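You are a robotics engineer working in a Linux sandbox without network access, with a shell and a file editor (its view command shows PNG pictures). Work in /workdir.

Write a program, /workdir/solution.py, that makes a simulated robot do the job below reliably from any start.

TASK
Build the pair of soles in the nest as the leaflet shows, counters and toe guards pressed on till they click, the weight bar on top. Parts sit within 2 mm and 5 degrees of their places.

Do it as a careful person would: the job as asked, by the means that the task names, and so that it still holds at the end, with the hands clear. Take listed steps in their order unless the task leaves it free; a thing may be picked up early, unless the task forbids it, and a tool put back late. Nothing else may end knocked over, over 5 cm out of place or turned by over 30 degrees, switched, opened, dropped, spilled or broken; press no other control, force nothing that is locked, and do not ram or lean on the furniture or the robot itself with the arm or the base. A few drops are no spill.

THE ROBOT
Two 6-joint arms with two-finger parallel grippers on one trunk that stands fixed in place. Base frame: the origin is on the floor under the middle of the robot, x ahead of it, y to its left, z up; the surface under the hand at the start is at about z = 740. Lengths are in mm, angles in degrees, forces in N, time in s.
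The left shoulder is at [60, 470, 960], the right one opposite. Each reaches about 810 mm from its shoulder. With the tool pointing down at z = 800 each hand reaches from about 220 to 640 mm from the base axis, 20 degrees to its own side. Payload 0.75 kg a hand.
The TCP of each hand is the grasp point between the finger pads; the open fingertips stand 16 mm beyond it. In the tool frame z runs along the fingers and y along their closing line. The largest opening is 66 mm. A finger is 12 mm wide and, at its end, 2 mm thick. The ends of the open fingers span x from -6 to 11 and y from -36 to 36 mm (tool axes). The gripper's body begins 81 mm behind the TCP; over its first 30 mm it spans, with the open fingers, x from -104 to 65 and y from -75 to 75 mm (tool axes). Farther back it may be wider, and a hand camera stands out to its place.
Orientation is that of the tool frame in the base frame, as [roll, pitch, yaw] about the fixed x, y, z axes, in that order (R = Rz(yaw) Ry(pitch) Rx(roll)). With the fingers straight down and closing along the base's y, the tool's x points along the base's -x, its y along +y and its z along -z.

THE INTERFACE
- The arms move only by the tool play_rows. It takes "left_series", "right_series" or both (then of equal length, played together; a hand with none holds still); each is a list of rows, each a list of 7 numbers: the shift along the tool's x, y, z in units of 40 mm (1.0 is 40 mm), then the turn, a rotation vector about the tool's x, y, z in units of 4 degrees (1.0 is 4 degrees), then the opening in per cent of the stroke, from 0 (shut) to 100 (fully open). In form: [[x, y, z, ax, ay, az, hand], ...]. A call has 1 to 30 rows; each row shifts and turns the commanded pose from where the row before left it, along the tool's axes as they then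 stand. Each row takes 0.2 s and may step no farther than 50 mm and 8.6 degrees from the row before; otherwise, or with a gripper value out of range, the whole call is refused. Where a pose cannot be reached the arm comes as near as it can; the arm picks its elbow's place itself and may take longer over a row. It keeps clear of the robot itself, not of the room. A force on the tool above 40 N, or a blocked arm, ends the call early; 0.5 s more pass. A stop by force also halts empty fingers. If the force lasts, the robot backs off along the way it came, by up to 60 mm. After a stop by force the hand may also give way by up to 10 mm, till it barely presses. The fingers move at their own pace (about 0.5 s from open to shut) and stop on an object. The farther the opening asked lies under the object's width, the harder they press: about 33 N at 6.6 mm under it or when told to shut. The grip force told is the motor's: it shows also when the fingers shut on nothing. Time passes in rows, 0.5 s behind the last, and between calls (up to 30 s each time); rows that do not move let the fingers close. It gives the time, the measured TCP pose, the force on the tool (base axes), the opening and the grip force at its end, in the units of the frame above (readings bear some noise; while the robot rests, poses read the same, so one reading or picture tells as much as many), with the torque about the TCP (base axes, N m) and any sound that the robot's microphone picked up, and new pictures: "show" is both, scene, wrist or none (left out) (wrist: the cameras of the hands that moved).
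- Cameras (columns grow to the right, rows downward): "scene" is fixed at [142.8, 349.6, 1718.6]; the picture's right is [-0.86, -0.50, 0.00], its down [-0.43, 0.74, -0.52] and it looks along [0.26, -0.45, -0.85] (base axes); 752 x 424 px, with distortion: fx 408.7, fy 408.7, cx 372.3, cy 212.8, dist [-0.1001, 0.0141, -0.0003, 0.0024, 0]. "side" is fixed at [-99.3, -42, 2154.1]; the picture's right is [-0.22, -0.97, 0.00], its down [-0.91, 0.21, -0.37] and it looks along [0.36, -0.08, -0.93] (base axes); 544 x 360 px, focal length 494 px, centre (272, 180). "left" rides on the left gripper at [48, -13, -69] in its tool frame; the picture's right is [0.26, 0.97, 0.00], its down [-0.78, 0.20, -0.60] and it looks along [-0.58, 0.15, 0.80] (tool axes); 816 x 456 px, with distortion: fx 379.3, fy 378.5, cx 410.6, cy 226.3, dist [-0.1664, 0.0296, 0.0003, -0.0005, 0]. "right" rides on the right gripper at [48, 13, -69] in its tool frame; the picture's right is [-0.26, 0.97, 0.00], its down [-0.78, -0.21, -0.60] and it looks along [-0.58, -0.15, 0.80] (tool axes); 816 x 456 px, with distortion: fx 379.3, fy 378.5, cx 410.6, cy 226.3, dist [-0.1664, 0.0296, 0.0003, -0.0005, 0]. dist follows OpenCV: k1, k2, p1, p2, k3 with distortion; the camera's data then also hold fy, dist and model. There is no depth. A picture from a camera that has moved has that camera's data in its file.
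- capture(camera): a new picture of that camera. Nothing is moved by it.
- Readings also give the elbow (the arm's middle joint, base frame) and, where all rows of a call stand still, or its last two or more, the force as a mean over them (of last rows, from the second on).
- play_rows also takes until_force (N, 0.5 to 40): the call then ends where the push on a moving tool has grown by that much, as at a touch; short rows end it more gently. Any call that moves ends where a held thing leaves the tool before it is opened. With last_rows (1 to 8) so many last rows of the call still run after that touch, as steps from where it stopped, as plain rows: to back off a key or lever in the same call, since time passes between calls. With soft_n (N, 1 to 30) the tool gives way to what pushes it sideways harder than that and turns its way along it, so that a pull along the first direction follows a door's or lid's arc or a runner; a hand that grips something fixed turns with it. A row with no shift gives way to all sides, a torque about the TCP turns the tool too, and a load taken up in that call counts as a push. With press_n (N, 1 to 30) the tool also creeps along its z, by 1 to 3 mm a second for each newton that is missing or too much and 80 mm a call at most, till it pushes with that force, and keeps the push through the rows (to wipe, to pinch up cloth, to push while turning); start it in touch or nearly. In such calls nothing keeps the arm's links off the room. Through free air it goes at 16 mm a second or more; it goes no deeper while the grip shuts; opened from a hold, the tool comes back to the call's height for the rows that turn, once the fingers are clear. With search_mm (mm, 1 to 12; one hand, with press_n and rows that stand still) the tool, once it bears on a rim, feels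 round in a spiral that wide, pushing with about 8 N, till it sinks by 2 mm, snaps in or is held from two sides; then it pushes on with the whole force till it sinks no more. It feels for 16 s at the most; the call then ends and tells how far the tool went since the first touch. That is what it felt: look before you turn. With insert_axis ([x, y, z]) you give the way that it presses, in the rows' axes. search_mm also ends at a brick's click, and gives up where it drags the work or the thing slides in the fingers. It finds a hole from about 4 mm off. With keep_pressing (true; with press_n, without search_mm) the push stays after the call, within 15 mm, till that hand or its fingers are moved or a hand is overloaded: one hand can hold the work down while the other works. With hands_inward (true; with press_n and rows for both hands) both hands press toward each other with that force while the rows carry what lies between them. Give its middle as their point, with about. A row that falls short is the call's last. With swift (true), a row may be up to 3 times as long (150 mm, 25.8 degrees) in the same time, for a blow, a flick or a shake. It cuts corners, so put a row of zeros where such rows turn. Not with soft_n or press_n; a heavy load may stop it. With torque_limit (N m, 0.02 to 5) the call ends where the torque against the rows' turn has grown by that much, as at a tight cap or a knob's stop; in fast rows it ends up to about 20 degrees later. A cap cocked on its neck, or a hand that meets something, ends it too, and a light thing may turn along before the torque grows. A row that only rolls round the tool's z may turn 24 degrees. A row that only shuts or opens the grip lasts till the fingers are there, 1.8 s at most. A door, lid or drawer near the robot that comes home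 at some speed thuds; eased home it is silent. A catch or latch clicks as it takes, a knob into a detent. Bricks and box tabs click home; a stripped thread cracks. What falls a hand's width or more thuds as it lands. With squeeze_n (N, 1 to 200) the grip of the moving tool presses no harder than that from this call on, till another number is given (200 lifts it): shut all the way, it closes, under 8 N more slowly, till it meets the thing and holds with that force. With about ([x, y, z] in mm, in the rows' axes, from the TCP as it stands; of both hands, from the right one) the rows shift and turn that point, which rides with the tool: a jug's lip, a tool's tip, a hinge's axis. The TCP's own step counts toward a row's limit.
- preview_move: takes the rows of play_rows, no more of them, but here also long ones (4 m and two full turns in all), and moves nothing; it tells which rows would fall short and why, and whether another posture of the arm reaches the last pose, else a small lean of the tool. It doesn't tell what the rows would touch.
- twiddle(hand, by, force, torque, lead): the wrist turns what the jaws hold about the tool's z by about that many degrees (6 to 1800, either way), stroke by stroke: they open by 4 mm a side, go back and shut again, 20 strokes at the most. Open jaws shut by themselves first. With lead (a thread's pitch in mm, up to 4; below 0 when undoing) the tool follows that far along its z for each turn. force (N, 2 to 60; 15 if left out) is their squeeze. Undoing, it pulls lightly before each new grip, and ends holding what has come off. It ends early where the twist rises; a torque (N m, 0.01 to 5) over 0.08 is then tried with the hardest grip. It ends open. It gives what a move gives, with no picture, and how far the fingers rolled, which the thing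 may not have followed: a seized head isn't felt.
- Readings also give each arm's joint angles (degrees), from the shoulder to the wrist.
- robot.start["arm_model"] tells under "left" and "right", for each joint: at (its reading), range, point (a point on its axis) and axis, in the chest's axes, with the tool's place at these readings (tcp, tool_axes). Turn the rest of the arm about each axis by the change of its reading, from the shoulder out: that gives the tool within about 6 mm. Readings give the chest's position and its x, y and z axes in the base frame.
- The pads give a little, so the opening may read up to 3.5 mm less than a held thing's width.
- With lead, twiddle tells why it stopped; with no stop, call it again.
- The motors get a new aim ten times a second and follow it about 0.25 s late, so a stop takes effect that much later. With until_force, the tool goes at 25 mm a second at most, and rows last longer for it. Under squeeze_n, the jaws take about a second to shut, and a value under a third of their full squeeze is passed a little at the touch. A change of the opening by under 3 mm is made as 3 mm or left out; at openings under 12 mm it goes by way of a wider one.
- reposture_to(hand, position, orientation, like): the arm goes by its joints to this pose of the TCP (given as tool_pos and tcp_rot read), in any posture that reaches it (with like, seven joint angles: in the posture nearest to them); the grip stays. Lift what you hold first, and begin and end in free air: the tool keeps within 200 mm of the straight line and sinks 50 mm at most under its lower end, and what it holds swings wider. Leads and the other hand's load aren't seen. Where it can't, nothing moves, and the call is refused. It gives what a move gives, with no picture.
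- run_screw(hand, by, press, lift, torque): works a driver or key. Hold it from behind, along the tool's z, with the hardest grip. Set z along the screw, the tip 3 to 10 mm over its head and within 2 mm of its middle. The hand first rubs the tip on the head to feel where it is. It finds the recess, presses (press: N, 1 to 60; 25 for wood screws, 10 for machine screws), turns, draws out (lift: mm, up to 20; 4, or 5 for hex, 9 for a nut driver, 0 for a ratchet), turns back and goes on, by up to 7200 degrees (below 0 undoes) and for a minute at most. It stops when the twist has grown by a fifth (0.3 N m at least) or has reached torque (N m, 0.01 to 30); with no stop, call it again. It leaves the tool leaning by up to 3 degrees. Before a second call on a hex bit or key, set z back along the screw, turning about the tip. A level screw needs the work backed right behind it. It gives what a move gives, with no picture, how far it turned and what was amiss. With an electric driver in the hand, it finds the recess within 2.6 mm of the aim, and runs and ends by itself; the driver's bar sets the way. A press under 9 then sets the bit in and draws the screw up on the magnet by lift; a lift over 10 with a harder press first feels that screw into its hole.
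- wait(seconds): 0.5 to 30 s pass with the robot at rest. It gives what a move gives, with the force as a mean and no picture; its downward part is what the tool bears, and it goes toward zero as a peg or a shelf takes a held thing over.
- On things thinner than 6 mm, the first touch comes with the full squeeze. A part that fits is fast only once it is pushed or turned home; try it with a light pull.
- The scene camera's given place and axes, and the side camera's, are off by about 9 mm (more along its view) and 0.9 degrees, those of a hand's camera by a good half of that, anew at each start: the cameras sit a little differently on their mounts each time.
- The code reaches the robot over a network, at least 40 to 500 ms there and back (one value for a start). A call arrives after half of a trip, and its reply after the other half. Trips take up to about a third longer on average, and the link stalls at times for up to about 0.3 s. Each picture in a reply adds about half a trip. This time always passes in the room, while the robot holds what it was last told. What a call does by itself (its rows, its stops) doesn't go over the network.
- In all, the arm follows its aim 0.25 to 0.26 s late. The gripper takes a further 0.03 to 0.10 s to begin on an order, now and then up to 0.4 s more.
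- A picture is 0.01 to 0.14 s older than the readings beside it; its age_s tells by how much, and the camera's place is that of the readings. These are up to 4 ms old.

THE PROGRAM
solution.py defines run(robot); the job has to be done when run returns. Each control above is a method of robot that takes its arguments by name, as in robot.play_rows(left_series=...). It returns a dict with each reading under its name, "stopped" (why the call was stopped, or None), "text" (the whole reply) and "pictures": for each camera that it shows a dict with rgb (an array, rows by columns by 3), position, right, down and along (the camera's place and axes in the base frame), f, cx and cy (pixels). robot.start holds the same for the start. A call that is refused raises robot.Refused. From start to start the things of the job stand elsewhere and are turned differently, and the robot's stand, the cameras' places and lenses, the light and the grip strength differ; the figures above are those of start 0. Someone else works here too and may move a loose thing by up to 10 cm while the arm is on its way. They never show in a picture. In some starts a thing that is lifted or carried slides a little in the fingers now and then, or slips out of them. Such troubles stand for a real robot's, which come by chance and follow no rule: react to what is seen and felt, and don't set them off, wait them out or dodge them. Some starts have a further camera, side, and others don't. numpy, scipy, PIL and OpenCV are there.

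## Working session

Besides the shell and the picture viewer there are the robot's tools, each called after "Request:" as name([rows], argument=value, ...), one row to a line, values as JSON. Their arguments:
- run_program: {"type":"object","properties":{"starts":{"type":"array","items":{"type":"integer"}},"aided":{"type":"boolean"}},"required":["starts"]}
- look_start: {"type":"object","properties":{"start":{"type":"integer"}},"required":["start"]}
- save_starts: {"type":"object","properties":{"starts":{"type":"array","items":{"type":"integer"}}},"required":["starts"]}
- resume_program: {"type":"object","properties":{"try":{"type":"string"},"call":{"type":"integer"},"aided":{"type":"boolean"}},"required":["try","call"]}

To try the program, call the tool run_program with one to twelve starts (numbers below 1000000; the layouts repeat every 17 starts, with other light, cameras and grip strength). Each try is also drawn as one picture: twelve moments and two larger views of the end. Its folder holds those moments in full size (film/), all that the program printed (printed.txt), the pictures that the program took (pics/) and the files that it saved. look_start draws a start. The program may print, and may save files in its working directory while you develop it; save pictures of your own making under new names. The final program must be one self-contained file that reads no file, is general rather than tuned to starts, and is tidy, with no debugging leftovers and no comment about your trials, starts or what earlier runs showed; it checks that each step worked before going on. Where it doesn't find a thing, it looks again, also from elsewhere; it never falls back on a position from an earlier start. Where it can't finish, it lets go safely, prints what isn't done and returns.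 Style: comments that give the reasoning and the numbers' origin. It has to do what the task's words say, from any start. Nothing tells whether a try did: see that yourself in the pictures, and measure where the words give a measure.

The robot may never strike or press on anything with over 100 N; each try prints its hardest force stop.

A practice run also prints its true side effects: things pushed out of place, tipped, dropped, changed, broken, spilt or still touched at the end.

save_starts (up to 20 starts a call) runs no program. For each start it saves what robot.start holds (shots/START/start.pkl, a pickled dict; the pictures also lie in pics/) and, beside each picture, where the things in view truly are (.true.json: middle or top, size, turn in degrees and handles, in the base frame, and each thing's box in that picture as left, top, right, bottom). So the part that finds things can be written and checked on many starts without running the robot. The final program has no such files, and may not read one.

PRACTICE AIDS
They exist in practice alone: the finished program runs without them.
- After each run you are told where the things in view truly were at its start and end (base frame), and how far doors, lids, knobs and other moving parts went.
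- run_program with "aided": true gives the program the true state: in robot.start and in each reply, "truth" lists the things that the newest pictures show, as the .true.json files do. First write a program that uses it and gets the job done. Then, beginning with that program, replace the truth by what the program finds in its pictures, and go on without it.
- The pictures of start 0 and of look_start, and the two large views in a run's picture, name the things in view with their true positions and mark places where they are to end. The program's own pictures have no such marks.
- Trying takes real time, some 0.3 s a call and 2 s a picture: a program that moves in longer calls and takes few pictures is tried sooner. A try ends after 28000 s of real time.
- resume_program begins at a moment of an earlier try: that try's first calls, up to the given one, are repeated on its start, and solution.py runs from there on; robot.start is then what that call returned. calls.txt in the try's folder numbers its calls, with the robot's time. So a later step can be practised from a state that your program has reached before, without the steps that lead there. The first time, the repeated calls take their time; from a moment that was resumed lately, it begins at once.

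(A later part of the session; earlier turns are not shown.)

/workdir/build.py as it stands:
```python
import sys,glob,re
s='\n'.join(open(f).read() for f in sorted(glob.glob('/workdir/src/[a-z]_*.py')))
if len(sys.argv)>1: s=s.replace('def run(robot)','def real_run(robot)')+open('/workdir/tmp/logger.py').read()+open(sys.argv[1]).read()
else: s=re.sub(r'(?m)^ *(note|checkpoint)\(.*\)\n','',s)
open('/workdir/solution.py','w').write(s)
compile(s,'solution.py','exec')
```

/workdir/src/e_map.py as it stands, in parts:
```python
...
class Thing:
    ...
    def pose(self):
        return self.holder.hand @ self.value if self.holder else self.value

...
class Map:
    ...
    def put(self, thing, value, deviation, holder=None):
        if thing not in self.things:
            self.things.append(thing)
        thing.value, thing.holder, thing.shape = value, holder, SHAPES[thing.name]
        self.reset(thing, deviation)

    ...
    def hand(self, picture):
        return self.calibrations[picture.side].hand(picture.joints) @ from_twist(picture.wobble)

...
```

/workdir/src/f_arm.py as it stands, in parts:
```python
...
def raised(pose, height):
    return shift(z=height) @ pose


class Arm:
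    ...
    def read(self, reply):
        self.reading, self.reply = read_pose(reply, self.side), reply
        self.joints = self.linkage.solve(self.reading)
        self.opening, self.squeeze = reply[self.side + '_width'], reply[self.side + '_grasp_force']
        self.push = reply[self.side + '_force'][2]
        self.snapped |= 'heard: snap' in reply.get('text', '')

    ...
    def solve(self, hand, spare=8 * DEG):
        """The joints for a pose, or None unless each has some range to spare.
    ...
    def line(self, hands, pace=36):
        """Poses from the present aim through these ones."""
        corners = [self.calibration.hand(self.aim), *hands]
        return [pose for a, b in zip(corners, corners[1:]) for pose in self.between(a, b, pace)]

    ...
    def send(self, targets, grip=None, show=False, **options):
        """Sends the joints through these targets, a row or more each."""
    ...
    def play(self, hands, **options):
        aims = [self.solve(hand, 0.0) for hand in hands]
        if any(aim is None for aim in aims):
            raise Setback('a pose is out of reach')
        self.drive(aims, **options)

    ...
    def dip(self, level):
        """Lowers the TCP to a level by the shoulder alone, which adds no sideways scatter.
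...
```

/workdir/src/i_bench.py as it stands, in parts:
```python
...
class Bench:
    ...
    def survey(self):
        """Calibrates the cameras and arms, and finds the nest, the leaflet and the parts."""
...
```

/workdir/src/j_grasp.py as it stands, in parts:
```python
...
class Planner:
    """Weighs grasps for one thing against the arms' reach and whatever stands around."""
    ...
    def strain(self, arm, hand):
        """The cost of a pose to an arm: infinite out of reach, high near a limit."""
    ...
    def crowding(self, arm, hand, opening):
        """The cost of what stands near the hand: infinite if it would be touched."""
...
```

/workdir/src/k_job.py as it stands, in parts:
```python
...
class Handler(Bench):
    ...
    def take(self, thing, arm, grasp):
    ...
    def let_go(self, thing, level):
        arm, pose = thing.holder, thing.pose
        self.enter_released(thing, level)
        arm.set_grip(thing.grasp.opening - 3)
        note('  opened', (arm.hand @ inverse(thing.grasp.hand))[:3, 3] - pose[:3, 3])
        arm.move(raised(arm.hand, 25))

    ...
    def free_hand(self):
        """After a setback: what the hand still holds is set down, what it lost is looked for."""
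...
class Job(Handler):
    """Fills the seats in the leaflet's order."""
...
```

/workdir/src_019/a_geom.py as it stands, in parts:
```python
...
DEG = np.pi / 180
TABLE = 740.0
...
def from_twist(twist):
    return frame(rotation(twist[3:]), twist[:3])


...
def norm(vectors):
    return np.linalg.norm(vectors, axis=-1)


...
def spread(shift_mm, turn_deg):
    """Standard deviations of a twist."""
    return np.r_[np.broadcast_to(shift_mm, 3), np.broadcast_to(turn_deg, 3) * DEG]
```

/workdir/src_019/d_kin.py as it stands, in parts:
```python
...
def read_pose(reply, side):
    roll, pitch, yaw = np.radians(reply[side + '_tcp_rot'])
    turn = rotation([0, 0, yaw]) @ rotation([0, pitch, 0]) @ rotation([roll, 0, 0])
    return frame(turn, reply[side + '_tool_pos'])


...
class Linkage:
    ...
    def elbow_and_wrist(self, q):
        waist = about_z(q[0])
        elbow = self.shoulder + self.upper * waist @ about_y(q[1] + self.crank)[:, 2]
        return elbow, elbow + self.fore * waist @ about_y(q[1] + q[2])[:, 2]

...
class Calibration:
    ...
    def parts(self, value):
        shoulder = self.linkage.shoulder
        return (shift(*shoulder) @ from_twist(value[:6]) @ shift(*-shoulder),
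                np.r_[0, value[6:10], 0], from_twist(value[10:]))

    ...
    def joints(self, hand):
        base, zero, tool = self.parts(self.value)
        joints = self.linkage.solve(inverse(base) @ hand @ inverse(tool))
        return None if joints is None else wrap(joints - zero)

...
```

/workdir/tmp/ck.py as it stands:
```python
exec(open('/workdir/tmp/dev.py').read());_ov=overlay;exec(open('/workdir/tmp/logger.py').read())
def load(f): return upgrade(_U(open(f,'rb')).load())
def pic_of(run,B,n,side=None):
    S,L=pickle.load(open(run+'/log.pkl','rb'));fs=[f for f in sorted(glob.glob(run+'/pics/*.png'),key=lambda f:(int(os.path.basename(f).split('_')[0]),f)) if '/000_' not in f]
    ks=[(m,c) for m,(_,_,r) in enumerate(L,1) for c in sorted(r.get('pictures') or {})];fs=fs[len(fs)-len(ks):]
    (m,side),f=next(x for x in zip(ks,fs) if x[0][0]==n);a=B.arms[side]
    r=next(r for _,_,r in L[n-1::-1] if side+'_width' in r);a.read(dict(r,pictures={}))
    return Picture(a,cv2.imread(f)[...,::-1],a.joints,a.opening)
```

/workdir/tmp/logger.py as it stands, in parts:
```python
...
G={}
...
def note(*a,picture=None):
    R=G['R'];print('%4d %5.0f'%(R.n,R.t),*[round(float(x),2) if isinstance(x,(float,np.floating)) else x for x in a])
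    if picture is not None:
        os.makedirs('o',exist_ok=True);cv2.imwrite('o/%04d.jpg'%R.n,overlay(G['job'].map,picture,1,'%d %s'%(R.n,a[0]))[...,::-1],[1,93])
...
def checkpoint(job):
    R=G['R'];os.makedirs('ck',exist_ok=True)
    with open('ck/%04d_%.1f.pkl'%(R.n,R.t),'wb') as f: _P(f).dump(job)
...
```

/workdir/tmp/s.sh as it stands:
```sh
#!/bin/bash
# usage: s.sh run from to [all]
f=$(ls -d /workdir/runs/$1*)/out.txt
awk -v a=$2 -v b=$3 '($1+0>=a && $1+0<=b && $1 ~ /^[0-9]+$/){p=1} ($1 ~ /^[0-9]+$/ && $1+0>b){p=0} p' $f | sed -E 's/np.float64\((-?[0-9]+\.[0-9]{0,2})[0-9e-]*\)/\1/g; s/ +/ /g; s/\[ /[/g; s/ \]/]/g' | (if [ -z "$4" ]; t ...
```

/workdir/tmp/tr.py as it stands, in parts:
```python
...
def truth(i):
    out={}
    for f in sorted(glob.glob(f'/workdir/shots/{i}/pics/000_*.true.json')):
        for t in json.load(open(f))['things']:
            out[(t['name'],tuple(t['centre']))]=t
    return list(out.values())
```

View /workdir/runs/022_start5/film.png

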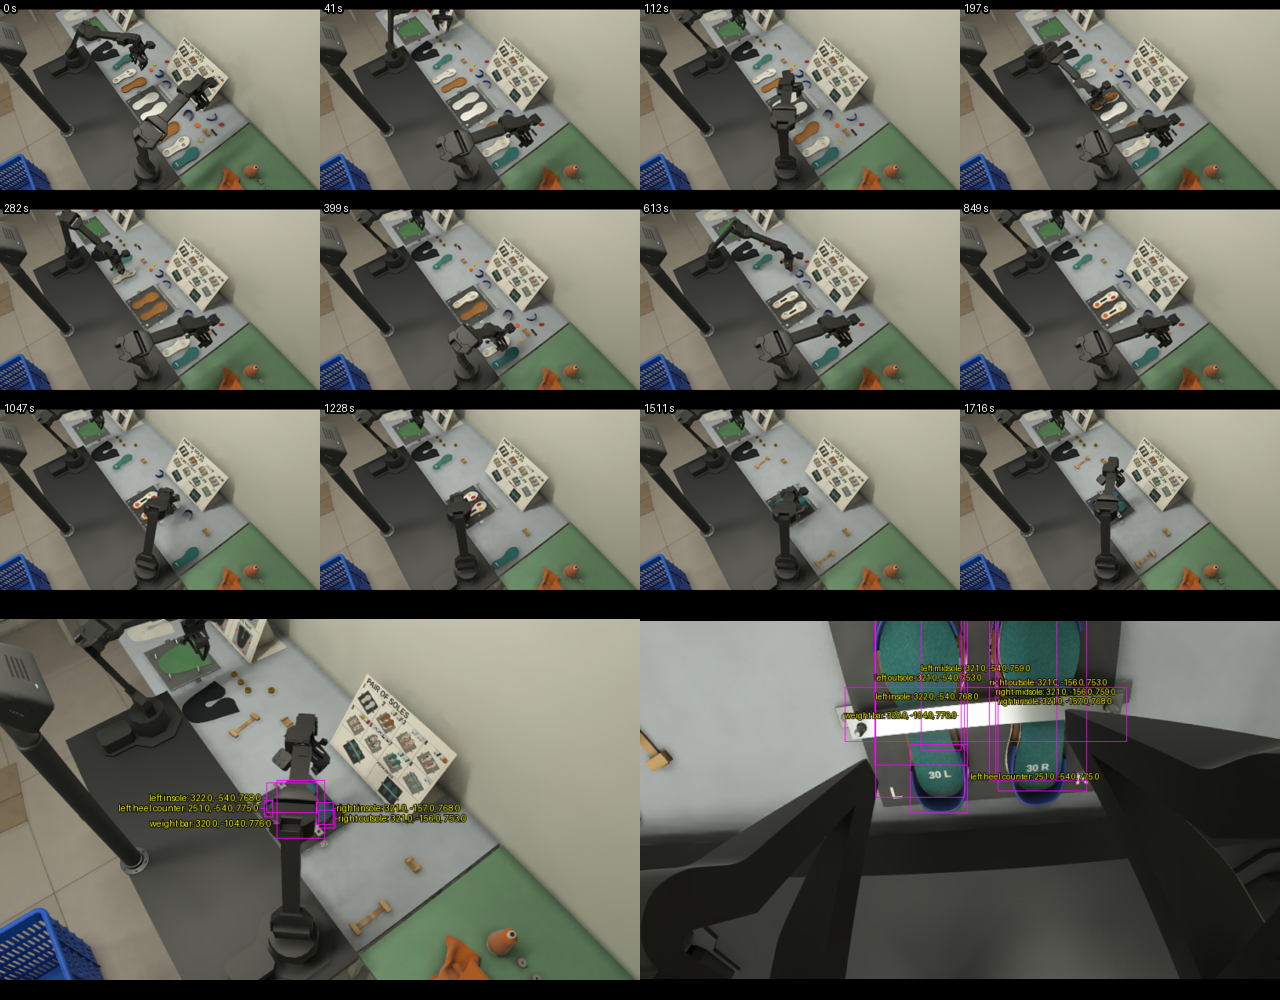

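```bash
cd /workdir; cat > tmp/q.py <<'E'
import pickle,sys,glob,numpy as np,os
np.set_printoptions(precision=2,suppress=True,linewidth=200)
run=glob.glob('/workdir/runs/'+sys.argv[1])[0];S,L=pickle.load(open(run+'/log.pkl','rb'))
off=int(os.path.basename(sorted(glob.glob(run+'/ck/*'))[0])[:4]) if S['time_s']>0 else 0
for n in range(int(sys.argv[2]),int(sys.argv[3])+1):
    name,kw,r=L[n-1-off]
    if name!='play_rows': print(n,name);continue
    s='left' if 'left_series' in kw else 'right';rows=np.array(kw[s+'_series'])
    print(n,r['time_s'],s,len(rows),'pos',r[s+'_tool_pos'],r[s+'_tcp_rot'],'F',r[s+'_force'],'w',r[s+'_width'],r[s+'_grasp_force'],r['stopped'] and r['stopped'][:60])
    if len(sys.argv)>4: print(rows*[40,40,40,4,4,4,.66]);print(r[s+'_joint angles'] if s+'_joint angles' in r else '')
E
python tmp/q.py 022_start5 613 617 1; python tmp/q.py 022_start5 628 630 1;python tmp/q.py 022_start5 640 642 1
```

```text
613 1620.7 right 6 pos [471.0, -107.5, 757.8] [-179.7, 9.0, -87.7] F [3.3, 1.3, -0.2] w 33.3 0.0 None
[[ 4.21  2.66 12.51 -0.56  0.57  0.07 33.  ]
 [ 0.52 -0.11  3.27  0.08  0.01  0.01 33.  ]
 [ 0.52 -0.11  3.27  0.08  0.01  0.01 33.  ]
 [ 0.52 -0.1   3.27  0.08  0.01  0.01 33.  ]
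 [-0.    0.    0.    0.    0.    0.   33.  ]
 [-3.29 -2.42 -8.85  0.57 -0.51 -0.06 33.  ]]
[38.8, 50.2, 0.0, 70.0, 8.7, 54.5, -58.2]
614 1622.3 right 1 pos [471.3, -107.1, 757.6] [-179.5, 9.2, -87.7] F [9.4, 6.7, 2.7] w 21.8 30.7 None
[[ 0.  0.  0.  0. -0. -0.  0.]]
[38.9, 50.2, 0.0, 70.0, 8.7, 54.2, -58.2]
615 1624.0 right 3 pos [465.7, -112.1, 764.5] [178.6, 7.7, -88.1] F [-3.9, -3.1, -8.9] w 21.8 30.5 None
[[ -5.18  -3.57 -31.6    0.74  -0.08   0.05   0.  ]
 [  0.     0.     0.     0.    -0.     0.     0.  ]
 [  2.69   3.21   9.34  -0.76   0.4   -0.09   0.  ]]
[38.8, 49.5, 0.0, 69.9, 8.3, 57.4, -57.5]
616 1625.7 right 13 pos [451.7, -121.5, 773.4] [175.3, 4.7, -88.8] F [-12.8, -9.4, -1.4] w 21.8 31.2 stopped in row 4 (right hand): the force on the tool passed 
[[ -7.14  -2.31 -36.45   0.61  -0.44   0.     0.  ]
 [ -4.24   0.13 -28.16   0.02   0.02   0.02   0.  ]
 [ -1.76  32.     1.51  -0.22  -0.2    0.06   0.  ]
 [ -0.75  30.01  -1.12  -0.08   0.09  -0.04   0.  ]
 [ -0.74  29.97  -1.14  -0.07   0.1   -0.06   0.  ]
 [ -0.87  30.02  -1.17  -0.08   0.07  -0.04   0.  ]
 [ -1.06  30.16  -1.19  -0.12   0.02   0.01   0.  ]
 [  4.63   1.67  14.57  -1.08   0.92  -0.06   0.  ]
 [  0.98   0.04   6.93  -0.03  -0.03   0.03   0.  ]
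 [  0.92  -0.04   5.94  -0.    -0.    -0.     0.  ]
 [  0.59  -0.14   2.97   0.03   0.04  -0.02   0.  ]
 [ -0.     0.     0.     0.     0.    -0.     0.  ]
 [ -2.65  -1.61  -6.41   0.48  -0.48   0.07   0.  ]]
[39.2, 48.2, 0.0, 70.4, 7.4, 62.5, -55.7]
617 1627.3 right 1 pos [451.8, -121.5, 772.7] [175.2, 4.6, -88.8] F [-11.2, -9.1, -2.3] w 21.8 31.4 None
[[ 0.  0.  0. -0.  0. -0.  0.]]
[39.2, 48.4, 0.0, 70.3, 7.4, 62.5, -55.7]
628 1654.1 right 1 pos [477.7, -119.3, 761.3] [-179.7, 9.5, -88.1] F [-3.0, -2.4, -0.7] w 21.8 30.9 None
[[-0.  0. -0.  0. -0.  0.  0.]]
[37.3, 49.3, 0.0, 71.2, 9.3, 54.1, -59.8]
629 1655.9 right 3 pos [471.1, -124.3, 765.3] [178.3, 8.1, -88.3] F [0.9, -0.2, -10.3] w 21.8 31.2 None
[[ -8.5   -1.97 -34.     0.91  -0.3   -0.19   0.  ]
 [ -0.     0.     0.     0.    -0.    -0.     0.  ]
 [  4.     2.16   8.99  -0.73   0.38   0.1    0.  ]]
[37.3, 48.9, 0.0, 71.0, 9.0, 57.1, -59.3]
630 1657.9 right 13 pos [454.0, -130.4, 780.2] [175.4, 5.4, -89.1] F [-10.5, -7.7, -2.6] w 21.8 31.0 stopped in row 4 (right hand): the force on the tool passed 
[[ -8.4   -2.95 -38.03   0.91  -0.51   0.06   0.  ]
 [ -4.33  -0.26 -27.83   0.02   0.02   0.05   0.  ]
 [ -4.48  33.49   1.71  -0.19  -0.29  -0.05   0.  ]
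 [ -3.4   31.31  -0.88  -0.03   0.03  -0.18   0.  ]
 [ -3.48  31.17  -0.92  -0.01   0.04  -0.2    0.  ]
 [ -3.81  31.22  -0.97  -0.05  -0.02  -0.15   0.  ]
 [ -4.05  31.25  -1.    -0.08  -0.06  -0.11   0.  ]
 [  4.73   1.89  14.45  -1.09   0.91  -0.06   0.  ]
 [  1.08   0.15   6.85  -0.03  -0.02   0.02   0.  ]
 [  0.99   0.07   5.87  -0.    -0.    -0.01   0.  ]
 [  0.61  -0.07   2.94   0.03   0.03  -0.04   0.  ]
 [  0.     0.     0.     0.     0.    -0.     0.  ]
 [ -2.68  -1.71  -6.35   0.49  -0.48   0.08   0.  ]]
[38.0, 46.5, 0.0, 72.4, 8.0, 61.9, -57.0]
640 1680.0 right 1 pos [477.5, -140.5, 760.8] [-180.0, 9.7, -87.8] F [-4.4, -2.7, 1.0] w 21.8 31.0 None
[[-0.  0.  0.  0. -0. -0.  0.]]
[35.3, 47.2, 0.0, 75.6, 10.1, 52.4, -62.9]
641 1681.8 right 3 pos [471.5, -144.4, 768.0] [178.4, 8.7, -88.5] F [11.8, 8.7, -8.7] w 21.8 31.0 None
[[ -7.67  -3.48 -34.31   0.8   -0.52   0.18   0.  ]
 [ -0.     0.    -0.     0.    -0.     0.     0.  ]
 [  2.8    3.03   8.75  -0.74   0.35  -0.03   0.  ]]
[35.3, 46.2, 0.0, 75.8, 9.9, 54.9, -61.9]
642 1685.5 right 13 pos [322.0, -110.0, 828.7] [-179.7, 9.3, -87.8] F [-3.3, -4.5, -3.3] w 21.8 31.0 None
[[ -6.99  -2.97 -36.57   0.81  -0.29  -0.06   0.  ]
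 [ -4.43  -0.11 -27.18   0.02   0.02   0.04   0.  ]
 [ -8.12  33.12   2.33  -0.04  -0.15  -0.05   0.  ]
 [ -7.43  31.11  -0.32   0.05   0.07  -0.14   0.  ]
 [ -7.91  31.23  -0.41  -0.02  -0.04  -0.06   0.  ]
 [ -7.97  31.13  -0.46  -0.02  -0.04  -0.06   0.  ]
 [ -8.03  31.03  -0.51  -0.01  -0.05  -0.05   0.  ]
 [  4.79   1.89  14.36  -1.08   0.91  -0.05   0.  ]
 [  1.12   0.14   6.81  -0.02  -0.02   0.02   0.  ]
 [  1.02   0.06   5.84  -0.    -0.    -0.     0.  ]
 [  0.61  -0.07   2.92   0.03   0.03  -0.04   0.  ]
 [ -0.     0.     0.     0.     0.    -0.     0.  ]
 [ -2.71  -1.71  -6.3    0.48  -0.48   0.08   0.  ]]
[51.3, 25.0, 0.0, 102.2, 8.1, 45.9, -46.2]
```

```bash
cd /workdir; cat > tmp/lag.py <<'E'
exec(open('/workdir/tmp/ck.py').read())
run=glob.glob('/workdir/runs/'+sys.argv[1])[0];S,L=pickle.load(open(run+'/log.pkl','rb'))
cks=sorted(glob.glob(run+'/ck/*'));off=int(os.path.basename(cks[0])[:4]) if S['time_s']>0 else 0
a,b=int(sys.argv[2]),int(sys.argv[3]);ck=[c for c in cks if int(os.path.basename(c)[:4])<a][-1];B=load(ck);n0=int(os.path.basename(ck)[:4])
cmd={s:x.command for s,x in B.arms.items()}
for n in range(n0+1,b+1):
    name,kw,r=L[n-1-off]
    if name!='play_rows': continue
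    s='left' if 'left_series' in kw else 'right';lk=B.arms[s].linkage
    for row in kw[s+'_series']: cmd[s]=cmd[s]@from_twist(np.array(row[:6])*spread(40,4))
    rd=read_pose(r,s)
    if n>=a: print(n,r['time_s'],len(kw[s+'_series']),rd[:3,3],'lag',(cmd[s]-rd)[:3,3],'q',(lk.solve(cmd[s])-lk.solve(rd))/DEG,r[s+'_force'],r[s+'_width'],'STOP' if r['stopped'] else '')
    if r['stopped'] or 'out of reach' in r['text']: cmd[s]=rd
E
python tmp/lag.py 022_start5 636 655; python tmp/lag.py 022_start5 455 460;python - <<'E'
import sys;sys.path.insert(0,'/workdir/tmp');from tr import truth
import numpy as np
for i in range(17):
    T=truth(i);b=[t['centre'] for t in T if 'bar' in t['name']];print(i,b,[round(min(np.hypot(c[0]-60,c[1]-s) for s in (470,-470))) for c in b])
E
```

```text
636 1670.8 8 [ 479.4 -140.1  823.9] lag [-3.27 -0.37  1.92] q [ 0.24 -0.73  0.95 -0.19 -0.27  0.16] [4.8, 4.2, 1.3] 32.6 
637 1673.8 7 [ 478.1 -141.1  777.3] lag [-2.67  0.88  2.73] q [ 0.31 -0.75  0.89 -0.15 -0.46  0.36] [-0.5, -0.9, 1.4] 32.6 
638 1676.6 7 [ 477.4 -140.1  761.7] lag [-2.62  0.03  1.95] q [ 0.3  -0.8   1.18 -0.35 -0.79  0.38] [-4.7, -2.4, 0.5] 32.6 
639 1678.4 3 [ 478.  -140.5  760.8] lag [-3.58  0.17  1.66] q [ 0.31 -0.67  0.96 -0.21 -0.32  0.34] [-2.8, -1.5, -0.1] 32.6 
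640 1680.0 1 [ 477.5 -140.5  760.8] lag [-3.08  0.17  1.66] q [ 0.32 -0.69  1.   -0.31 -0.5   0.31] [-4.4, -2.7, 1.0] 21.8 
641 1681.8 3 [ 471.5 -144.4  768. ] lag [ 3.34  4.75 20.43] q [ 0.28 -2.42  0.38 -0.21 -0.08 -0.02] [11.8, 8.7, -8.7] 21.8 
642 1685.5 13 [ 322.  -110.   828.7] lag [-3.87  2.99  3.49] q [ 0.61 -0.62  0.31  0.1  -0.22  0.19] [-3.3, -4.5, -3.3] 21.8 
643 1688.3 7 [ 321.2 -107.2  818. ] lag [-3.78  2.62  3.76] q [ 0.55 -0.65  0.3   0.12 -0.1   0.32] [-1.7, -2.4, -4.4] 21.8 
644 1690.2 4 [ 320.  -105.4  818.4] lag [-2.41  3.04  3.71] q [ 0.51 -0.67  0.4  -0.02 -0.61  0.42] [-1.0, -2.5, -4.2] 21.8 
645 1692.1 4 [ 321.2 -106.1  818.2] lag [-3.33  3.62  3.9 ] q [ 0.52 -0.68  0.39  0.39 -0.54  0.01] [-2.0, -2.0, -3.5] 21.8 
646 1694.1 4 [ 321.  -104.8  818.4] lag [-3.2   2.85  3.79] q [ 0.51 -0.67  0.36  0.15 -0.35  0.28] [1.0, 0.6, -3.6] 21.8 
648 1696.8 3 [ 320.7 -105.1  815.4] lag [-3.64  2.16  2.81] q [ 0.52 -0.58  0.4   0.1  -0.26  0.36] [0.0, -1.3, -2.4] 21.8 
649 1698.4 3 [ 320.8 -105.5  814.8] lag [-4.02  2.2   1.99] q [ 0.53 -0.46  0.39  0.19 -0.26  0.32] [-1.1, -2.0, -2.0] 21.8 
650 1700.2 3 [ 319.7 -106.4  813.8] lag [-3.15  2.8   1.8 ] q [ 0.5  -0.35  0.25  0.16 -0.36  0.32] [-0.9, -2.4, -2.2] 21.8 
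651 1702.8 8 [ 321.  -106.3  791. ] lag [-3.63  4.08  4.15] q [ 0.74 -0.78  0.53 -0.07 -0.77  0.77] [-3.0, -6.1, -0.6] 21.8 
652 1704.7 1 [ 321.1 -106.   791.2] lag [-3.73  3.78  3.95] q [ 0.73 -0.75  0.51 -0.1  -0.67  0.39] [-1.0, -2.8, -0.6] 29.6 
653 1706.5 3 [ 320.4 -106.7  811.6] lag [-2.43  3.59  8.3 ] q [ 0.55 -1.21  0.26 -0.07 -0.07  0.54] [2.1, 3.7, -4.0] 29.6 
654 1710.1 12 [ 316.6 -153.3  957.3] lag [-3.95  0.38  3.1 ] q [ 0.38 -0.66  0.32  0.19  0.18  0.07] [3.9, 4.9, 0.3] 65.6 
655 1715.7 21 [369.1 -96.7 962.1] lag [-4.13  0.3  -0.46] q [ 0.36 -0.37  0.69  0.09 -0.15 -0.  ] [-0.8, -0.8, 0.1] 65.6 
455 1259.6 5 [351.1 340.1 772. ] lag [-1.63  6.03 -3.97] q [0.42 0.71 0.17 0.62 0.54 0.15] [0.7, 0.3, 2.3] 51.3 
456 1261.2 3 [350.5 340.8 770.5] lag [-1.64  5.73 -3.66] q [0.45 0.63 0.16 0.26 0.45 0.23] [1.7, -2.8, 0.9] 51.3 
457 1262.9 1 [350.1 341.  770.4] lag [-1.24  5.53 -3.56] q [0.42 0.65 0.12 0.56 0.48 0.2 ] [-1.4, -1.3, 3.8] 40.5 
458 1264.5 3 [347.6 344.3 791.4] lag [0.72 2.62 0.94] q [ 0.17 -0.12 -0.03  0.34  0.58 -0.1 ] [6.1, -3.9, -3.1] 40.5 
459 1269.5 20 [308.  -48.3 820.4] lag [-1.51 -0.01  1.61] q [ 0.03 -0.47  0.46 -0.54 -0.27  0.39] [-1.5, 5.2, -0.1] 40.5 
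460 1272.5 7 [305.  -50.2 812.6] lag [-0.09  0.83 -0.03] q [ 0.11 -0.34  0.61 -0.23 -0.47  0.32] [-4.0, 12.4, -1.2] 40.5 
0 [[520.0, -205.0, 746.0]] [531]
1 [[467.0, -86.0, 746.0]] [560]
2 [[515.0, -159.0, 746.0]] [551]
3 [[470.0, -105.0, 746.0]] [549]
4 [[470.0, -5.0, 746.0]] [620]
5 [[470.0, -105.0, 746.0]] [549]
6 [[470.0, -5.0, 746.0]] [620]
7 [[520.0, -55.0, 746.0]] [620]
8 [[476.0, -37.0, 746.0]] [600]
9 [[467.0, -176.0, 746.0]] [502]
10 [[468.0, -141.0, 746.0]] [524]
11 [[470.0, -55.0, 746.0]] [583]
12 [[520.0, 45.0, 746.0]] [626]
13 [[470.0, -5.0, 746.0]] [620]
14 [[465.0, -164.0, 746.0]] [508]
15 [[470.0, -105.0, 746.0]] [549]
16 [[520.0, 45.0, 746.0]] [626]
```

```bash
cd /workdir; cat > tmp/x11.py <<'E'
def main(robot):
    job=G['job']=Job(robot);job.survey()
    for t in job.parts: note(t.name,t.pose[:3,3] if t in job.map.things else 'MISSING')
    checkpoint(job)
    bar=job.parts[-1]
    for lean in (0,28,42):
      try:
        P=Planner(job,bar);P.grasps=[g for g in P.grasps if abs(abs(np.degrees(np.arcsin(g.hand[2,0])))-lean)<1]
        opts=[]
        for arm in job.arms.values():
            for g in P.grasps:
                h=bar.pose@g.hand
                if P.strain(arm,h)+P.crowding(arm,h,g.opening)<np.inf:
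                    opts.append((norm((arm.linkage.elbow_and_wrist(arm.solve(h,0))[1]-arm.linkage.shoulder)[:2]),len(opts),arm,g))
        if not opts: note('none',lean);continue
        r,_,arm,g=min(opts);note('lean',lean,arm.side,'wrist r',r,'load r',norm((bar.pose[:3,3]-arm.linkage.shoulder)[:2]))
        mv=arm.move
        def stub(*a,**k):
            if arm.grip!=0: mv(*a,**k)
        arm.move=stub
        try: job.take(bar,arm,g)
        finally: del arm.move
        q0=arm.joints.copy();s0=arm.sent.copy();h0=arm.hand
        for lag in (2,2,3,3,4,4,4):
            if arm.hand[2,3]-h0[2,3]>45: break
            s=s0.copy();s[1]=arm.joints[1]-lag*DEG;s[4]=s0[4]+(q0[1]-arm.joints[1]);t=robot.t
            arm.send([s,s]);note('  lag',lag,'dt',robot.t-t,(arm.joints-q0)/DEG,'dz',arm.hand[2,3]-h0[2,3],arm.reply[arm.side+'_force'])
        arm.aim=arm.joints
        arm.play(arm.line([raised(h0,4)],4));arm.dip(h0[2,3]+1)
        job.let_go(bar,TABLE);job.map.put(bar,bar.pose,spread((3,3,.15),(.05,.05,5)))
      except Setback as e:
        note('SETBACK',e);job.free_hand()
E
python build.py tmp/x11.py
```

```text
(no output)
```

Request:
run_program(starts=[11,12,14,15,16,4])

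```text
start 11: the program ran to its end; ended at 207 s after 70 calls; force stops 0; side effects: none; picture: runs/023_start11/film.png
truly, at the start (base frame, mm): left outsole middle [295.0, 163.0, 745.0], turned -84.0 degrees; left midsole middle [277.0, 270.0, 747.0], turned -89.0 degrees; heel cushion middle [659.0, 229.0, 744.0], turned -93.0 degrees; ball pad middle [441.0, 214.0, 744.0], turned 122.0 degrees; side pad middle [550.0, 421.0, 744.0], turned -135.0 degrees; shank middle [636.0, 282.0, 742.0], turned -127.0 degrees; left insole middle [287.0, 365.0, 752.0], turned -91.0 degrees; right outsole middle [277.0, -262.0, 745.0], turned -96.0 degrees; right midsole middle [270.0, -380.0, 747.0], turned -90.0 degrees; heel cushion middle [576.0, -464.0, 744.0], turned -143.0 degrees; ball pad middle [660.0, -330.0, 744.0], turned -77.0 degrees; side pad middle [553.0, -352.0, 744.0], turned 150.0 degrees; shank middle [440.0, -202.0, 742.0], turned -99.0 degrees; right insole middle [311.0, -470.0, 752.0], turned -88.0 degrees; weight bar middle [470.0, -55.0, 746.0], turned -90.0 degrees; left heel counter middle [514.0, 197.0, 757.0], turned -82.0 degrees
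truly, at the end (base frame, mm): left outsole middle [295.0, 163.0, 745.0], turned -84.0 degrees; left midsole middle [277.0, 270.0, 747.0], turned -89.0 degrees; heel cushion middle [659.0, 229.0, 744.0], turned -93.0 degrees; ball pad middle [441.0, 214.0, 744.0], turned 122.0 degrees; side pad middle [550.0, 421.0, 744.0], turned -135.0 degrees; shank middle [636.0, 282.0, 742.0], turned -127.0 degrees; left insole middle [287.0, 365.0, 752.0], turned -91.0 degrees; right outsole middle [277.0, -262.0, 745.0], turned -96.0 degrees; right midsole middle [270.0, -380.0, 747.0], turned -90.0 degrees; heel cushion middle [576.0, -464.0, 744.0], turned -143.0 degrees; ball pad middle [660.0, -330.0, 744.0], turned -77.0 degrees; side pad middle [553.0, -352.0, 744.0], turned 150.0 degrees; shank middle [440.0, -202.0, 742.0], turned -99.0 degrees; right insole middle [311.0, -470.0, 752.0], turned -88.0 degrees; weight bar middle [467.0, -57.0, 746.0], turned -90.0 degrees; left heel counter middle [514.0, 197.0, 757.0], turned -82.0 degrees

start 12: the program ran to its end; ended at 175 s after 49 calls; force stops 0; side effects: none; picture: runs/023_start12/film.png
truly, at the start (base frame, mm): left outsole middle [335.0, 266.0, 745.0], turned -87.0 degrees; left midsole middle [359.0, 368.0, 747.0], turned -92.0 degrees; heel cushion middle [681.0, 433.0, 744.0], turned 143.0 degrees; ball pad middle [568.0, 473.0, 744.0], turned 94.0 degrees; side pad middle [507.0, 378.0, 744.0], turned -159.0 degrees; shank middle [614.0, 309.0, 742.0], turned -71.0 degrees; left insole middle [316.0, 492.0, 752.0], turned -85.0 degrees; right outsole middle [343.0, -170.0, 745.0], turned -90.0 degrees; right midsole middle [355.0, -284.0, 747.0], turned -93.0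 degrees; heel cushion middle [593.0, -110.0, 744.0], turned 133.0 degrees; ball pad middle [500.0, -334.0, 744.0], turned -16.0 degrees; side pad middle [477.0, -151.0, 744.0], turned 48.0 degrees; shank middle [350.0, -111.0, 742.0], turned -133.0 degrees; right insole middle [368.0, -379.0, 752.0], turned -90.0 degrees; weight bar middle [520.0, 45.0, 746.0], turned -90.0 degrees; left heel counter middle [519.0, 247.0, 757.0], turned -157.0 degrees
truly, at the end (base frame, mm): left outsole middle [335.0, 266.0, 745.0], turned -87.0 degrees; left midsole middle [359.0, 368.0, 747.0], turned -92.0 degrees; heel cushion middle [681.0, 433.0, 744.0], turned 143.0 degrees; ball pad middle [568.0, 473.0, 744.0], turned 94.0 degrees; side pad middle [507.0, 378.0, 744.0], turned -159.0 degrees; shank middle [614.0, 309.0, 742.0], turned -71.0 degrees; left insole middle [316.0, 492.0, 752.0], turned -85.0 degrees; right outsole middle [343.0, -170.0, 745.0], turned -90.0 degrees; right midsole middle [355.0, -284.0, 747.0], turned -93.0 degrees; heel cushion middle [593.0, -110.0, 744.0], turned 133.0 degrees; ball pad middle [500.0, -334.0, 744.0], turned -16.0 degrees; side pad middle [477.0, -151.0, 744.0], turned 48.0 degrees; shank middle [350.0, -111.0, 742.0], turned -133.0 degrees; right insole middle [368.0, -379.0, 752.0], turned -90.0 degrees; weight bar middle [517.0, 46.0, 746.0], turned -90.0 degrees; left heel counter middle [519.0, 247.0, 757.0], turned -157.0 degrees

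start 14: the program ran to its end; ended at 182 s after 51 calls; force stops 0; side effects: none; picture: runs/023_start14/film.png
truly, at the start (base frame, mm): left outsole middle [284.0, 22.0, 745.0], turned -91.0 degrees; left midsole middle [290.0, 123.0, 747.0], turned -94.0 degrees; heel cushion middle [561.0, 235.0, 744.0], turned 139.0 degrees; ball pad middle [528.0, -50.0, 744.0], turned 54.0 degrees; side pad middle [261.0, 324.0, 744.0], turned 68.0 degrees; shank middle [436.0, 186.0, 742.0], turned 149.0 degrees; left insole middle [293.0, 213.0, 752.0], turned -90.0 degrees; right outsole middle [310.0, -405.0, 745.0], turned -84.0 degrees; right midsole middle [309.0, -521.0, 747.0], turned -85.0 degrees; heel cushion middle [510.0, -305.0, 744.0], turned 90.0 degrees; ball pad middle [594.0, -559.0, 744.0], turned 28.0 degrees; side pad middle [456.0, -523.0, 744.0], turned 28.0 degrees; shank middle [350.0, -302.0, 754.0], turned 50.0 degrees; right insole middle [294.0, -623.0, 752.0], turned -90.0 degrees; weight bar middle [465.0, -164.0, 746.0], turned -90.0 degrees; left heel counter middle [482.0, 70.0, 757.0], turned 22.0 degrees
truly, at the end (base frame, mm): left outsole middle [284.0, 22.0, 745.0], turned -91.0 degrees; left midsole middle [290.0, 123.0, 747.0], turned -94.0 degrees; heel cushion middle [561.0, 235.0, 744.0], turned 139.0 degrees; ball pad middle [528.0, -50.0, 744.0], turned 54.0 degrees; side pad middle [261.0, 324.0, 744.0], turned 68.0 degrees; shank middle [436.0, 186.0, 742.0], turned 149.0 degrees; left insole middle [293.0, 213.0, 752.0], turned -90.0 degrees; right outsole middle [310.0, -405.0, 745.0], turned -84.0 degrees; right midsole middle [309.0, -521.0, 747.0], turned -85.0 degrees; heel cushion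 middle [510.0, -305.0, 744.0], turned 90.0 degrees; ball pad middle [594.0, -559.0, 744.0], turned 28.0 degrees; side pad middle [456.0, -523.0, 744.0], turned 28.0 degrees; shank middle [350.0, -302.0, 754.0], turned 50.0 degrees; right insole middle [294.0, -623.0, 752.0], turned -90.0 degrees; weight bar middle [463.0, -164.0, 746.0], turned -90.0 degrees; left heel counter middle [482.0, 70.0, 757.0], turned 22.0 degrees

start 15: the program ran to its end; ended at 200 s after 67 calls; force stops 0; side effects: none; picture: runs/023_start15/film.png
truly, at the start (base frame, mm): left outsole middle [360.0, 116.0, 745.0], turned -94.0 degrees; left midsole middle [293.0, 215.0, 747.0], turned -90.0 degrees; heel cushion middle [480.0, 339.0, 744.0], turned -153.0 degrees; ball pad middle [551.0, 341.0, 744.0], turned 47.0 degrees; side pad middle [610.0, 213.0, 744.0], turned -52.0 degrees; shank middle [442.0, 74.0, 750.0], turned -149.0 degrees; left insole middle [285.0, 328.0, 752.0], turned -82.0 degrees; right outsole middle [298.0, -316.0, 745.0], turned -102.0 degrees; right midsole middle [298.0, -428.0, 747.0], turned -88.0 degrees; heel cushion middle [593.0, -364.0, 744.0], turned -48.0 degrees; ball pad middle [586.0, -519.0, 744.0], turned 43.0 degrees; side pad middle [621.0, -463.0, 744.0], turned -105.0 degrees; shank middle [409.0, -191.0, 754.0], turned 66.0 degrees; right insole middle [276.0, -518.0, 752.0], turned -90.0 degrees; weight bar middle [470.0, -105.0, 746.0], turned -90.0 degrees; left heel counter middle [533.0, 167.0, 757.0], turned -172.0 degrees
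truly, at the end (base frame, mm): left outsole middle [360.0, 116.0, 745.0], turned -94.0 degrees; left midsole middle [293.0, 215.0, 747.0], turned -90.0 degrees; heel cushion middle [480.0, 339.0, 744.0], turned -153.0 degrees; ball pad middle [551.0, 341.0, 744.0], turned 47.0 degrees; side pad middle [610.0, 213.0, 744.0], turned -52.0 degrees; shank middle [442.0, 74.0, 750.0], turned -149.0 degrees; left insole middle [285.0, 328.0, 752.0], turned -82.0 degrees; right outsole middle [298.0, -316.0, 745.0], turned -102.0 degrees; right midsole middle [298.0, -428.0, 747.0], turned -88.0 degrees; heel cushion middle [593.0, -364.0, 744.0], turned -48.0 degrees; ball pad middle [586.0, -519.0, 744.0], turned 43.0 degrees; side pad middle [621.0, -463.0, 744.0], turned -105.0 degrees; shank middle [409.0, -191.0, 754.0], turned 66.0 degrees; right insole middle [276.0, -518.0, 752.0], turned -90.0 degrees; weight bar middle [467.0, -107.0, 746.0], turned -90.0 degrees; left heel counter middle [533.0, 167.0, 757.0], turned -172.0 degrees

start 16: the program ran to its end; ended at 197 s after 54 calls; force stops 0; side effects: none; picture: runs/023_start16/film.png
truly, at the start (base frame, mm): left outsole middle [374.0, 259.0, 745.0], turned -85.0 degrees; left midsole middle [338.0, 358.0, 747.0], turned -89.0 degrees; heel cushion middle [585.0, 540.0, 744.0], turned 62.0 degrees; ball pad middle [528.0, 263.0, 744.0], turned 144.0 degrees; side pad middle [573.0, 313.0, 744.0], turned 68.0 degrees; shank middle [462.0, 187.0, 742.0], turned -90.0 degrees; left insole middle [394.0, 448.0, 752.0], turned -89.0 degrees; right outsole middle [363.0, -157.0, 745.0], turned -83.0 degrees; right midsole middle [385.0, -278.0, 747.0], turned -85.0 degrees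; heel cushion middle [553.0, -392.0, 744.0], turned 158.0 degrees; ball pad middle [619.0, -265.0, 744.0], turned 63.0 degrees; side pad middle [648.0, -323.0, 744.0], turned -171.0 degrees; shank middle [651.0, -253.0, 742.0], turned -17.0 degrees; right insole middle [324.0, -375.0, 752.0], turned -91.0 degrees; weight bar middle [520.0, 45.0, 746.0], turned -90.0 degrees; left heel counter middle [660.0, 304.0, 757.0], turned -141.0 degrees
truly, at the end (base frame, mm): left outsole middle [374.0, 259.0, 745.0], turned -85.0 degrees; left midsole middle [338.0, 358.0, 747.0], turned -89.0 degrees; heel cushion middle [585.0, 540.0, 744.0], turned 62.0 degrees; ball pad middle [528.0, 263.0, 744.0], turned 144.0 degrees; side pad middle [573.0, 313.0, 744.0], turned 68.0 degrees; shank middle [462.0, 187.0, 742.0], turned -90.0 degrees; left insole middle [394.0, 448.0, 752.0], turned -89.0 degrees; right outsole middle [363.0, -157.0, 745.0], turned -83.0 degrees; right midsole middle [385.0, -278.0, 747.0], turned -85.0 degrees; heel cushion middle [553.0, -392.0, 744.0], turned 158.0 degrees; ball pad middle [619.0, -265.0, 744.0], turned 63.0 degrees; side pad middle [648.0, -323.0, 744.0], turned -171.0 degrees; shank middle [651.0, -253.0, 742.0], turned -17.0 degrees; right insole middle [324.0, -375.0, 752.0], turned -91.0 degrees; weight bar middle [518.0, 47.0, 746.0], turned -90.0 degrees; left heel counter middle [660.0, 304.0, 757.0], turned -141.0 degrees

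start 4: the program ran to its end; ended at 183 s after 51 calls; force stops 0; side effects: none; picture: runs/023_start4/film.png
truly, at the start (base frame, mm): left outsole middle [313.0, 212.0, 745.0], turned -87.0 degrees; left midsole middle [262.0, 309.0, 747.0], turned -93.0 degrees; heel cushion middle [523.0, 161.0, 744.0], turned -32.0 degrees; ball pad middle [390.0, 470.0, 744.0], turned -174.0 degrees; side pad middle [449.0, 483.0, 744.0], turned -106.0 degrees; shank middle [558.0, 457.0, 742.0], turned 179.0 degrees; left insole middle [268.0, 410.0, 752.0], turned -88.0 degrees; right outsole middle [308.0, -232.0, 745.0], turned -88.0 degrees; right midsole middle [293.0, -325.0, 747.0], turned -90.0 degrees; heel cushion middle [547.0, -144.0, 744.0], turned 165.0 degrees; ball pad middle [572.0, -330.0, 744.0], turned 64.0 degrees; side pad middle [561.0, -257.0, 744.0], turned -76.0 degrees; shank middle [305.0, -204.0, 750.0], turned -124.0 degrees; right insole middle [290.0, -426.0, 752.0], turned -92.0 degrees; weight bar middle [470.0, -5.0, 746.0], turned -90.0 degrees; left heel counter middle [486.0, 275.0, 757.0], turned 146.0 degrees
truly, at the end (base frame, mm): left outsole middle [313.0, 212.0, 745.0], turned -87.0 degrees; left midsole middle [262.0, 309.0, 747.0], turned -93.0 degrees; heel cushion middle [523.0, 161.0, 744.0], turned -32.0 degrees; ball pad middle [390.0, 470.0, 744.0], turned -174.0 degrees; side pad middle [449.0, 483.0, 744.0], turned -106.0 degrees; shank middle [558.0, 457.0, 742.0], turned 179.0 degrees; left insole middle [268.0, 410.0, 752.0], turned -88.0 degrees; right outsole middle [308.0, -232.0, 745.0], turned -88.0 degrees; right midsole middle [293.0, -325.0, 747.0], turned -90.0 degrees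; heel cushion middle [547.0, -144.0, 744.0], turned 165.0 degrees; ball pad middle [572.0, -330.0, 744.0], turned 64.0 degrees; side pad middle [561.0, -257.0, 744.0], turned -76.0 degrees; shank middle [305.0, -204.0, 750.0], turned -124.0 degrees; right insole middle [290.0, -426.0, 752.0], turned -92.0 degrees; weight bar middle [467.0, -6.0, 746.0], turned -90.0 degrees; left heel counter middle [486.0, 275.0, 757.0], turned 146.0 degrees
```

```bash
cd /workdir; for s in 11 12 14 15 16 4; do echo == $s;  bash tmp/s.sh 023_start$s 0 9999 | grep -E "lean|lag|none|SETB|MISS|shank"; done
```

```text
== 11
 34 121 shank [442.3 -201.15 739.75]
 34 121 shank [637.87 282.97 739.29]
 34 121 lean 0 right wrist r 583.26 load r 585.15
 44 173 lag 2 dt 1.0 [0.01 -0.02 0. 0.01 0.16 0.] dz 0.19 [9.0, 8.6, -6.7]
 45 174 lag 2 dt 1.0 [0.01 -0.02 0. 0.01 0.16 0.] dz 0.19 [8.1, 8.6, -6.8]
 46 175 lag 3 dt 1.0 [-0.03 -0.02 -0.24 0.01 0.4 -0.04] dz 1.4 [17.7, 16.7, -10.8]
 47 176 lag 3 dt 1.0 [-0.02 -0.05 -0.19 0.01 0.38 -0.03] dz 1.5 [15.8, 16.6, -10.0]
 48 177 lag 4 dt 1.0 [-0.03 -0.51 -0.37 0.06 0.53 -0.06] dz 7.12 [18.6, 19.1, -10.2]
 49 178 lag 4 dt 1.0 [-0.03 -0.7 -0.49 0.05 0.69 0.04] dz 9.62 [8.2, 8.7, -11.9]
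 50 179 lag 4 dt 0.9 [-0.01 -0.98 -0.1 0.06 0.73 0.05] dz 10.52 [1.7, 2.3, -11.4]
 54 184 lean 28 right wrist r 517.18 load r 586.51
 61 196 lag 2 dt 0.9 [-0.01 0.03 -0.05 0.01 0.06 -0.1] dz -0.1 [5.8, 4.8, -4.3]
 62 197 lag 2 dt 1.0 [-0.01 -0. 0. 0.02 0.05 -0.12] dz -0.0 [6.2, 5.6, -5.0]
 63 198 lag 3 dt 1.0 [-0.08 -0.17 0.34 0.25 -0.14 -0.31] dz 0.2 [5.4, 5.0, -8.5]
 64 199 lag 3 dt 1.0 [-0.07 -0.23 0.42 0.26 -0.16 -0.33] dz 0.4 [6.5, 6.8, -9.1]
 65 200 lag 4 dt 1.0 [-0.03 -1.06 0.46 0.02 0. -0.18] dz 8.23 [7.3, 6.1, -12.6]
 66 201 lag 4 dt 1.0 [-0.08 -1.79 0.31 0.12 0.73 -0.34] dz 16.16 [7.6, 7.1, -11.9]
 67 202 lag 4 dt 1.0 [-0.08 -2.63 0.37 -0.13 1.45 -0.04] dz 23.69 [7.3, 5.9, -11.7]
 70 207 none 42
== 12
 34 122 shank [611.54 311.6 739.63]
 34 122 shank [348.02 -108.85 739.78]
 34 122 none 0
 34 122 lean 28 left wrist r 562.78 load r 622.93
 39 164 lag 2 dt 1.0 [-0. -0.02 -0.01 0.19 -0.08 0.3] dz 0.05 [11.8, -8.5, -5.4]
 40 165 lag 2 dt 1.0 [-0.02 -0.1 0.18 0.18 -0.28 0.33] dz -0.03 [12.8, -7.3, -4.7]
 41 166 lag 3 dt 1.1 [-0. -0.12 0.2 0.12 -0.13 0.13] dz 0.04 [9.0, -6.1, -8.7]
 42 167 lag 3 dt 1.0 [0.01 -0.07 0.07 0.15 0.01 0.34] dz 0.23 [11.8, -7.6, -9.6]
 43 168 lag 4 dt 1.0 [0.02 -0.16 0.12 0.17 -0.02 0.07] dz 0.84 [6.7, -4.5, -11.2]
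 44 169 lag 4 dt 1.1 [0.02 -0.15 -0.04 0.62 0.09 -0.1] dz 1.02 [4.5, -2.5, -11.0]
 45 170 lag 4 dt 1.0 [0.01 -0.3 0.15 0.52 -0.07 -0.03] dz 1.72 [10.6, -6.1, -10.4]
 49 175 none 42
== 14
 33 119 shank [432.64 183.93 739.77]
 33 119 shank [428.96 -200.48 769.14]
 33 119 none 0
 33 119 lean 28 right wrist r 565.84 load r 502.92
 42 172 lag 2 dt 1.1 [-0.03 -0.02 0.01 0.14 0.14 -0.04] dz 0.19 [3.1, 2.6, -4.0]
 43 173 lag 2 dt 1.1 [-0.02 -0.05 0.06 0.11 0.09 -0.11] dz 0.19 [3.2, 3.2, -4.9]
 44 174 lag 3 dt 1.1 [-0. -0.07 0.07 0.12 0.11 -0.1] dz 0.39 [9.8, 9.6, -7.4]
 45 175 lag 3 dt 1.1 [-0.01 -0.04 -0.02 0.19 0.22 -0.13] dz 0.49 [8.5, 8.7, -8.2]
 46 176 lag 4 dt 1.1 [0.01 -0.47 0.05 0.23 0.06 -0.04] dz 3.76 [18.1, 16.4, -12.0]
 47 177 lag 4 dt 1.1 [0.02 -0.79 0.03 0.25 0.14 -0.04] dz 6.74 [16.7, 14.3, -11.5]
 48 178 lag 4 dt 1.1 [-0.01 -1.32 0.24 0.27 0.31 -0.07] dz 10.74 [15.5, 14.5, -11.4]
 51 182 none 42
== 15
 34 118 shank [441.32 76.43 747.78]
 34 118 shank [408.09 -188.77 751.7]
 34 118 lean 0 right wrist r 544.17 load r 549.83
 43 168 lag 2 dt 1.0 [-0.04 -0.04 0.06 0.07 0.06 -0.07] dz 0.12 [11.6, 9.5, -3.2]
 44 169 lag 2 dt 1.0 [-0.04 -0.04 0.06 0.07 0.06 -0.07] dz 0.12 [9.6, 9.8, -4.5]
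 45 170 lag 3 dt 0.9 [0.01 -0.06 0.08 -0.09 0.05 0.15] dz 0.2 [12.0, 10.5, -8.7]
 46 171 lag 3 dt 1.0 [0.03 -0.04 0.02 -0.09 0.09 0.17] dz 0.3 [10.7, 10.5, -9.2]
 47 172 lag 4 dt 0.9 [0.01 -0.85 0.21 -0.01 0.01 0.12] dz 7.14 [16.0, 13.8, -11.6]
 48 173 lag 4 dt 1.0 [0.02 -1.39 0.26 -0.09 0.56 0.15] dz 12.04 [8.6, 7.3, -10.9]
 49 174 lag 4 dt 1.0 [0. -2.05 0.11 -0.05 1.09 0.09] dz 19.02 [13.1, 11.3, -11.0]
 52 178 lean 28 right wrist r 482.49 load r 548.64
 58 189 lag 2 dt 1.0 [-0. -0.03 0.01 -0.17 -0.03 0.05] dz 0.08 [-2.6, -2.1, -6.1]
 59 190 lag 2 dt 0.9 [-0.02 -0.07 0.05 -0.17 -0.08 -0.07] dz 0.28 [-2.9, -1.4, -6.2]
 60 191 lag 3 dt 1.0 [-0.03 -0.11 0.04 -0.05 -0.14 -0.15] dz 0.78 [6.6, 3.6, -10.0]
 61 192 lag 3 dt 1.0 [-0.02 -0.1 -0.06 -0.11 -0.08 -0.05] dz 1.08 [6.4, 4.2, -10.8]
 62 193 lag 4 dt 0.9 [-0.03 -1.05 0.02 -0.13 -0.01 -0.05] dz 9.55 [8.6, 4.4, -11.1]
 63 194 lag 4 dt 1.1 [0.02 -2.02 0.04 -0.18 0.61 0.23] dz 18.37 [8.1, 5.7, -12.0]
 64 195 lag 4 dt 1.0 [-0.04 -3.15 -0. 0.2 1.57 -0.41] dz 29.47 [10.6, 7.3, -12.3]
 67 200 none 42
== 16
 34 130 shank [459.29 187.42 739.86]
 34 130 shank [649.35 -251.21 739.63]
 34 130 none 0
 34 130 lean 28 left wrist r 558.01 load r 623.73
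 45 186 lag 2 dt 1.2 [0.02 0.05 -0.12 -0.03 0.15 0.19] dz 0.12 [9.9, -7.5, -4.0]
 46 187 lag 2 dt 1.2 [0.01 -0.03 0.05 -0.01 -0.02 0.2] dz 0.1 [8.4, -6.2, -4.2]
 47 188 lag 3 dt 1.2 [0.05 -0.05 0.15 -0.35 -0.08 0.83] dz 0.13 [16.7, -11.8, -7.4]
 48 189 lag 3 dt 1.2 [0.06 -0.07 0.18 -0.35 -0.09 0.85] dz 0.23 [14.2, -10.4, -8.9]
 49 190 lag 4 dt 1.2 [0.04 -0.12 0.18 -0.23 0.05 0.47] dz 0.53 [5.1, -3.3, -11.2]
 50 192 lag 4 dt 1.2 [0.08 -0.16 0.07 -0.18 0.2 0.42] dz 1.43 [2.2, -1.9, -10.7]
 51 193 lag 4 dt 1.2 [0.05 -0.2 -0.02 -0.08 0.21 0.29] dz 2.21 [9.8, -7.5, -11.7]
 54 197 none 42
== 4
 34 124 shank [553.84 458.71 739.52]
 34 124 shank [303.34 -203.32 748.41]
 34 124 none 0
 34 124 lean 28 right wrist r 547.67 load r 619.86
 41 171 lag 2 dt 1.1 [0.05 -0.06 0.09 -0.19 -0.09 0.16] dz -0.02 [8.0, 4.9, -8.6]
 42 172 lag 2 dt 1.0 [0.03 -0.04 0.01 -0.18 0.01 0.07] dz 0.18 [7.1, 5.8, -9.0]
 43 173 lag 3 dt 1.1 [0.04 -0.1 0.07 -0.22 0.17 -0.16] dz 0.39 [10.3, 9.5, -10.3]
 44 174 lag 3 dt 1.0 [0.04 -0.21 0.22 -0.14 0. -0.23] dz 0.89 [9.6, 8.9, -12.2]
 45 175 lag 4 dt 1.1 [0.07 -0.24 0.17 -0.33 0.07 0.23] dz 1.17 [16.8, 15.3, -16.2]
 46 176 lag 4 dt 1.1 [0.04 -0.29 0.21 -0.17 0.08 -0.01] dz 1.59 [16.9, 15.0, -15.5]
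 47 178 lag 4 dt 1.0 [0.07 -0.35 0.25 -0.26 0.01 0.09] dz 2.08 [17.0, 13.9, -15.6]
 51 183 none 42
```

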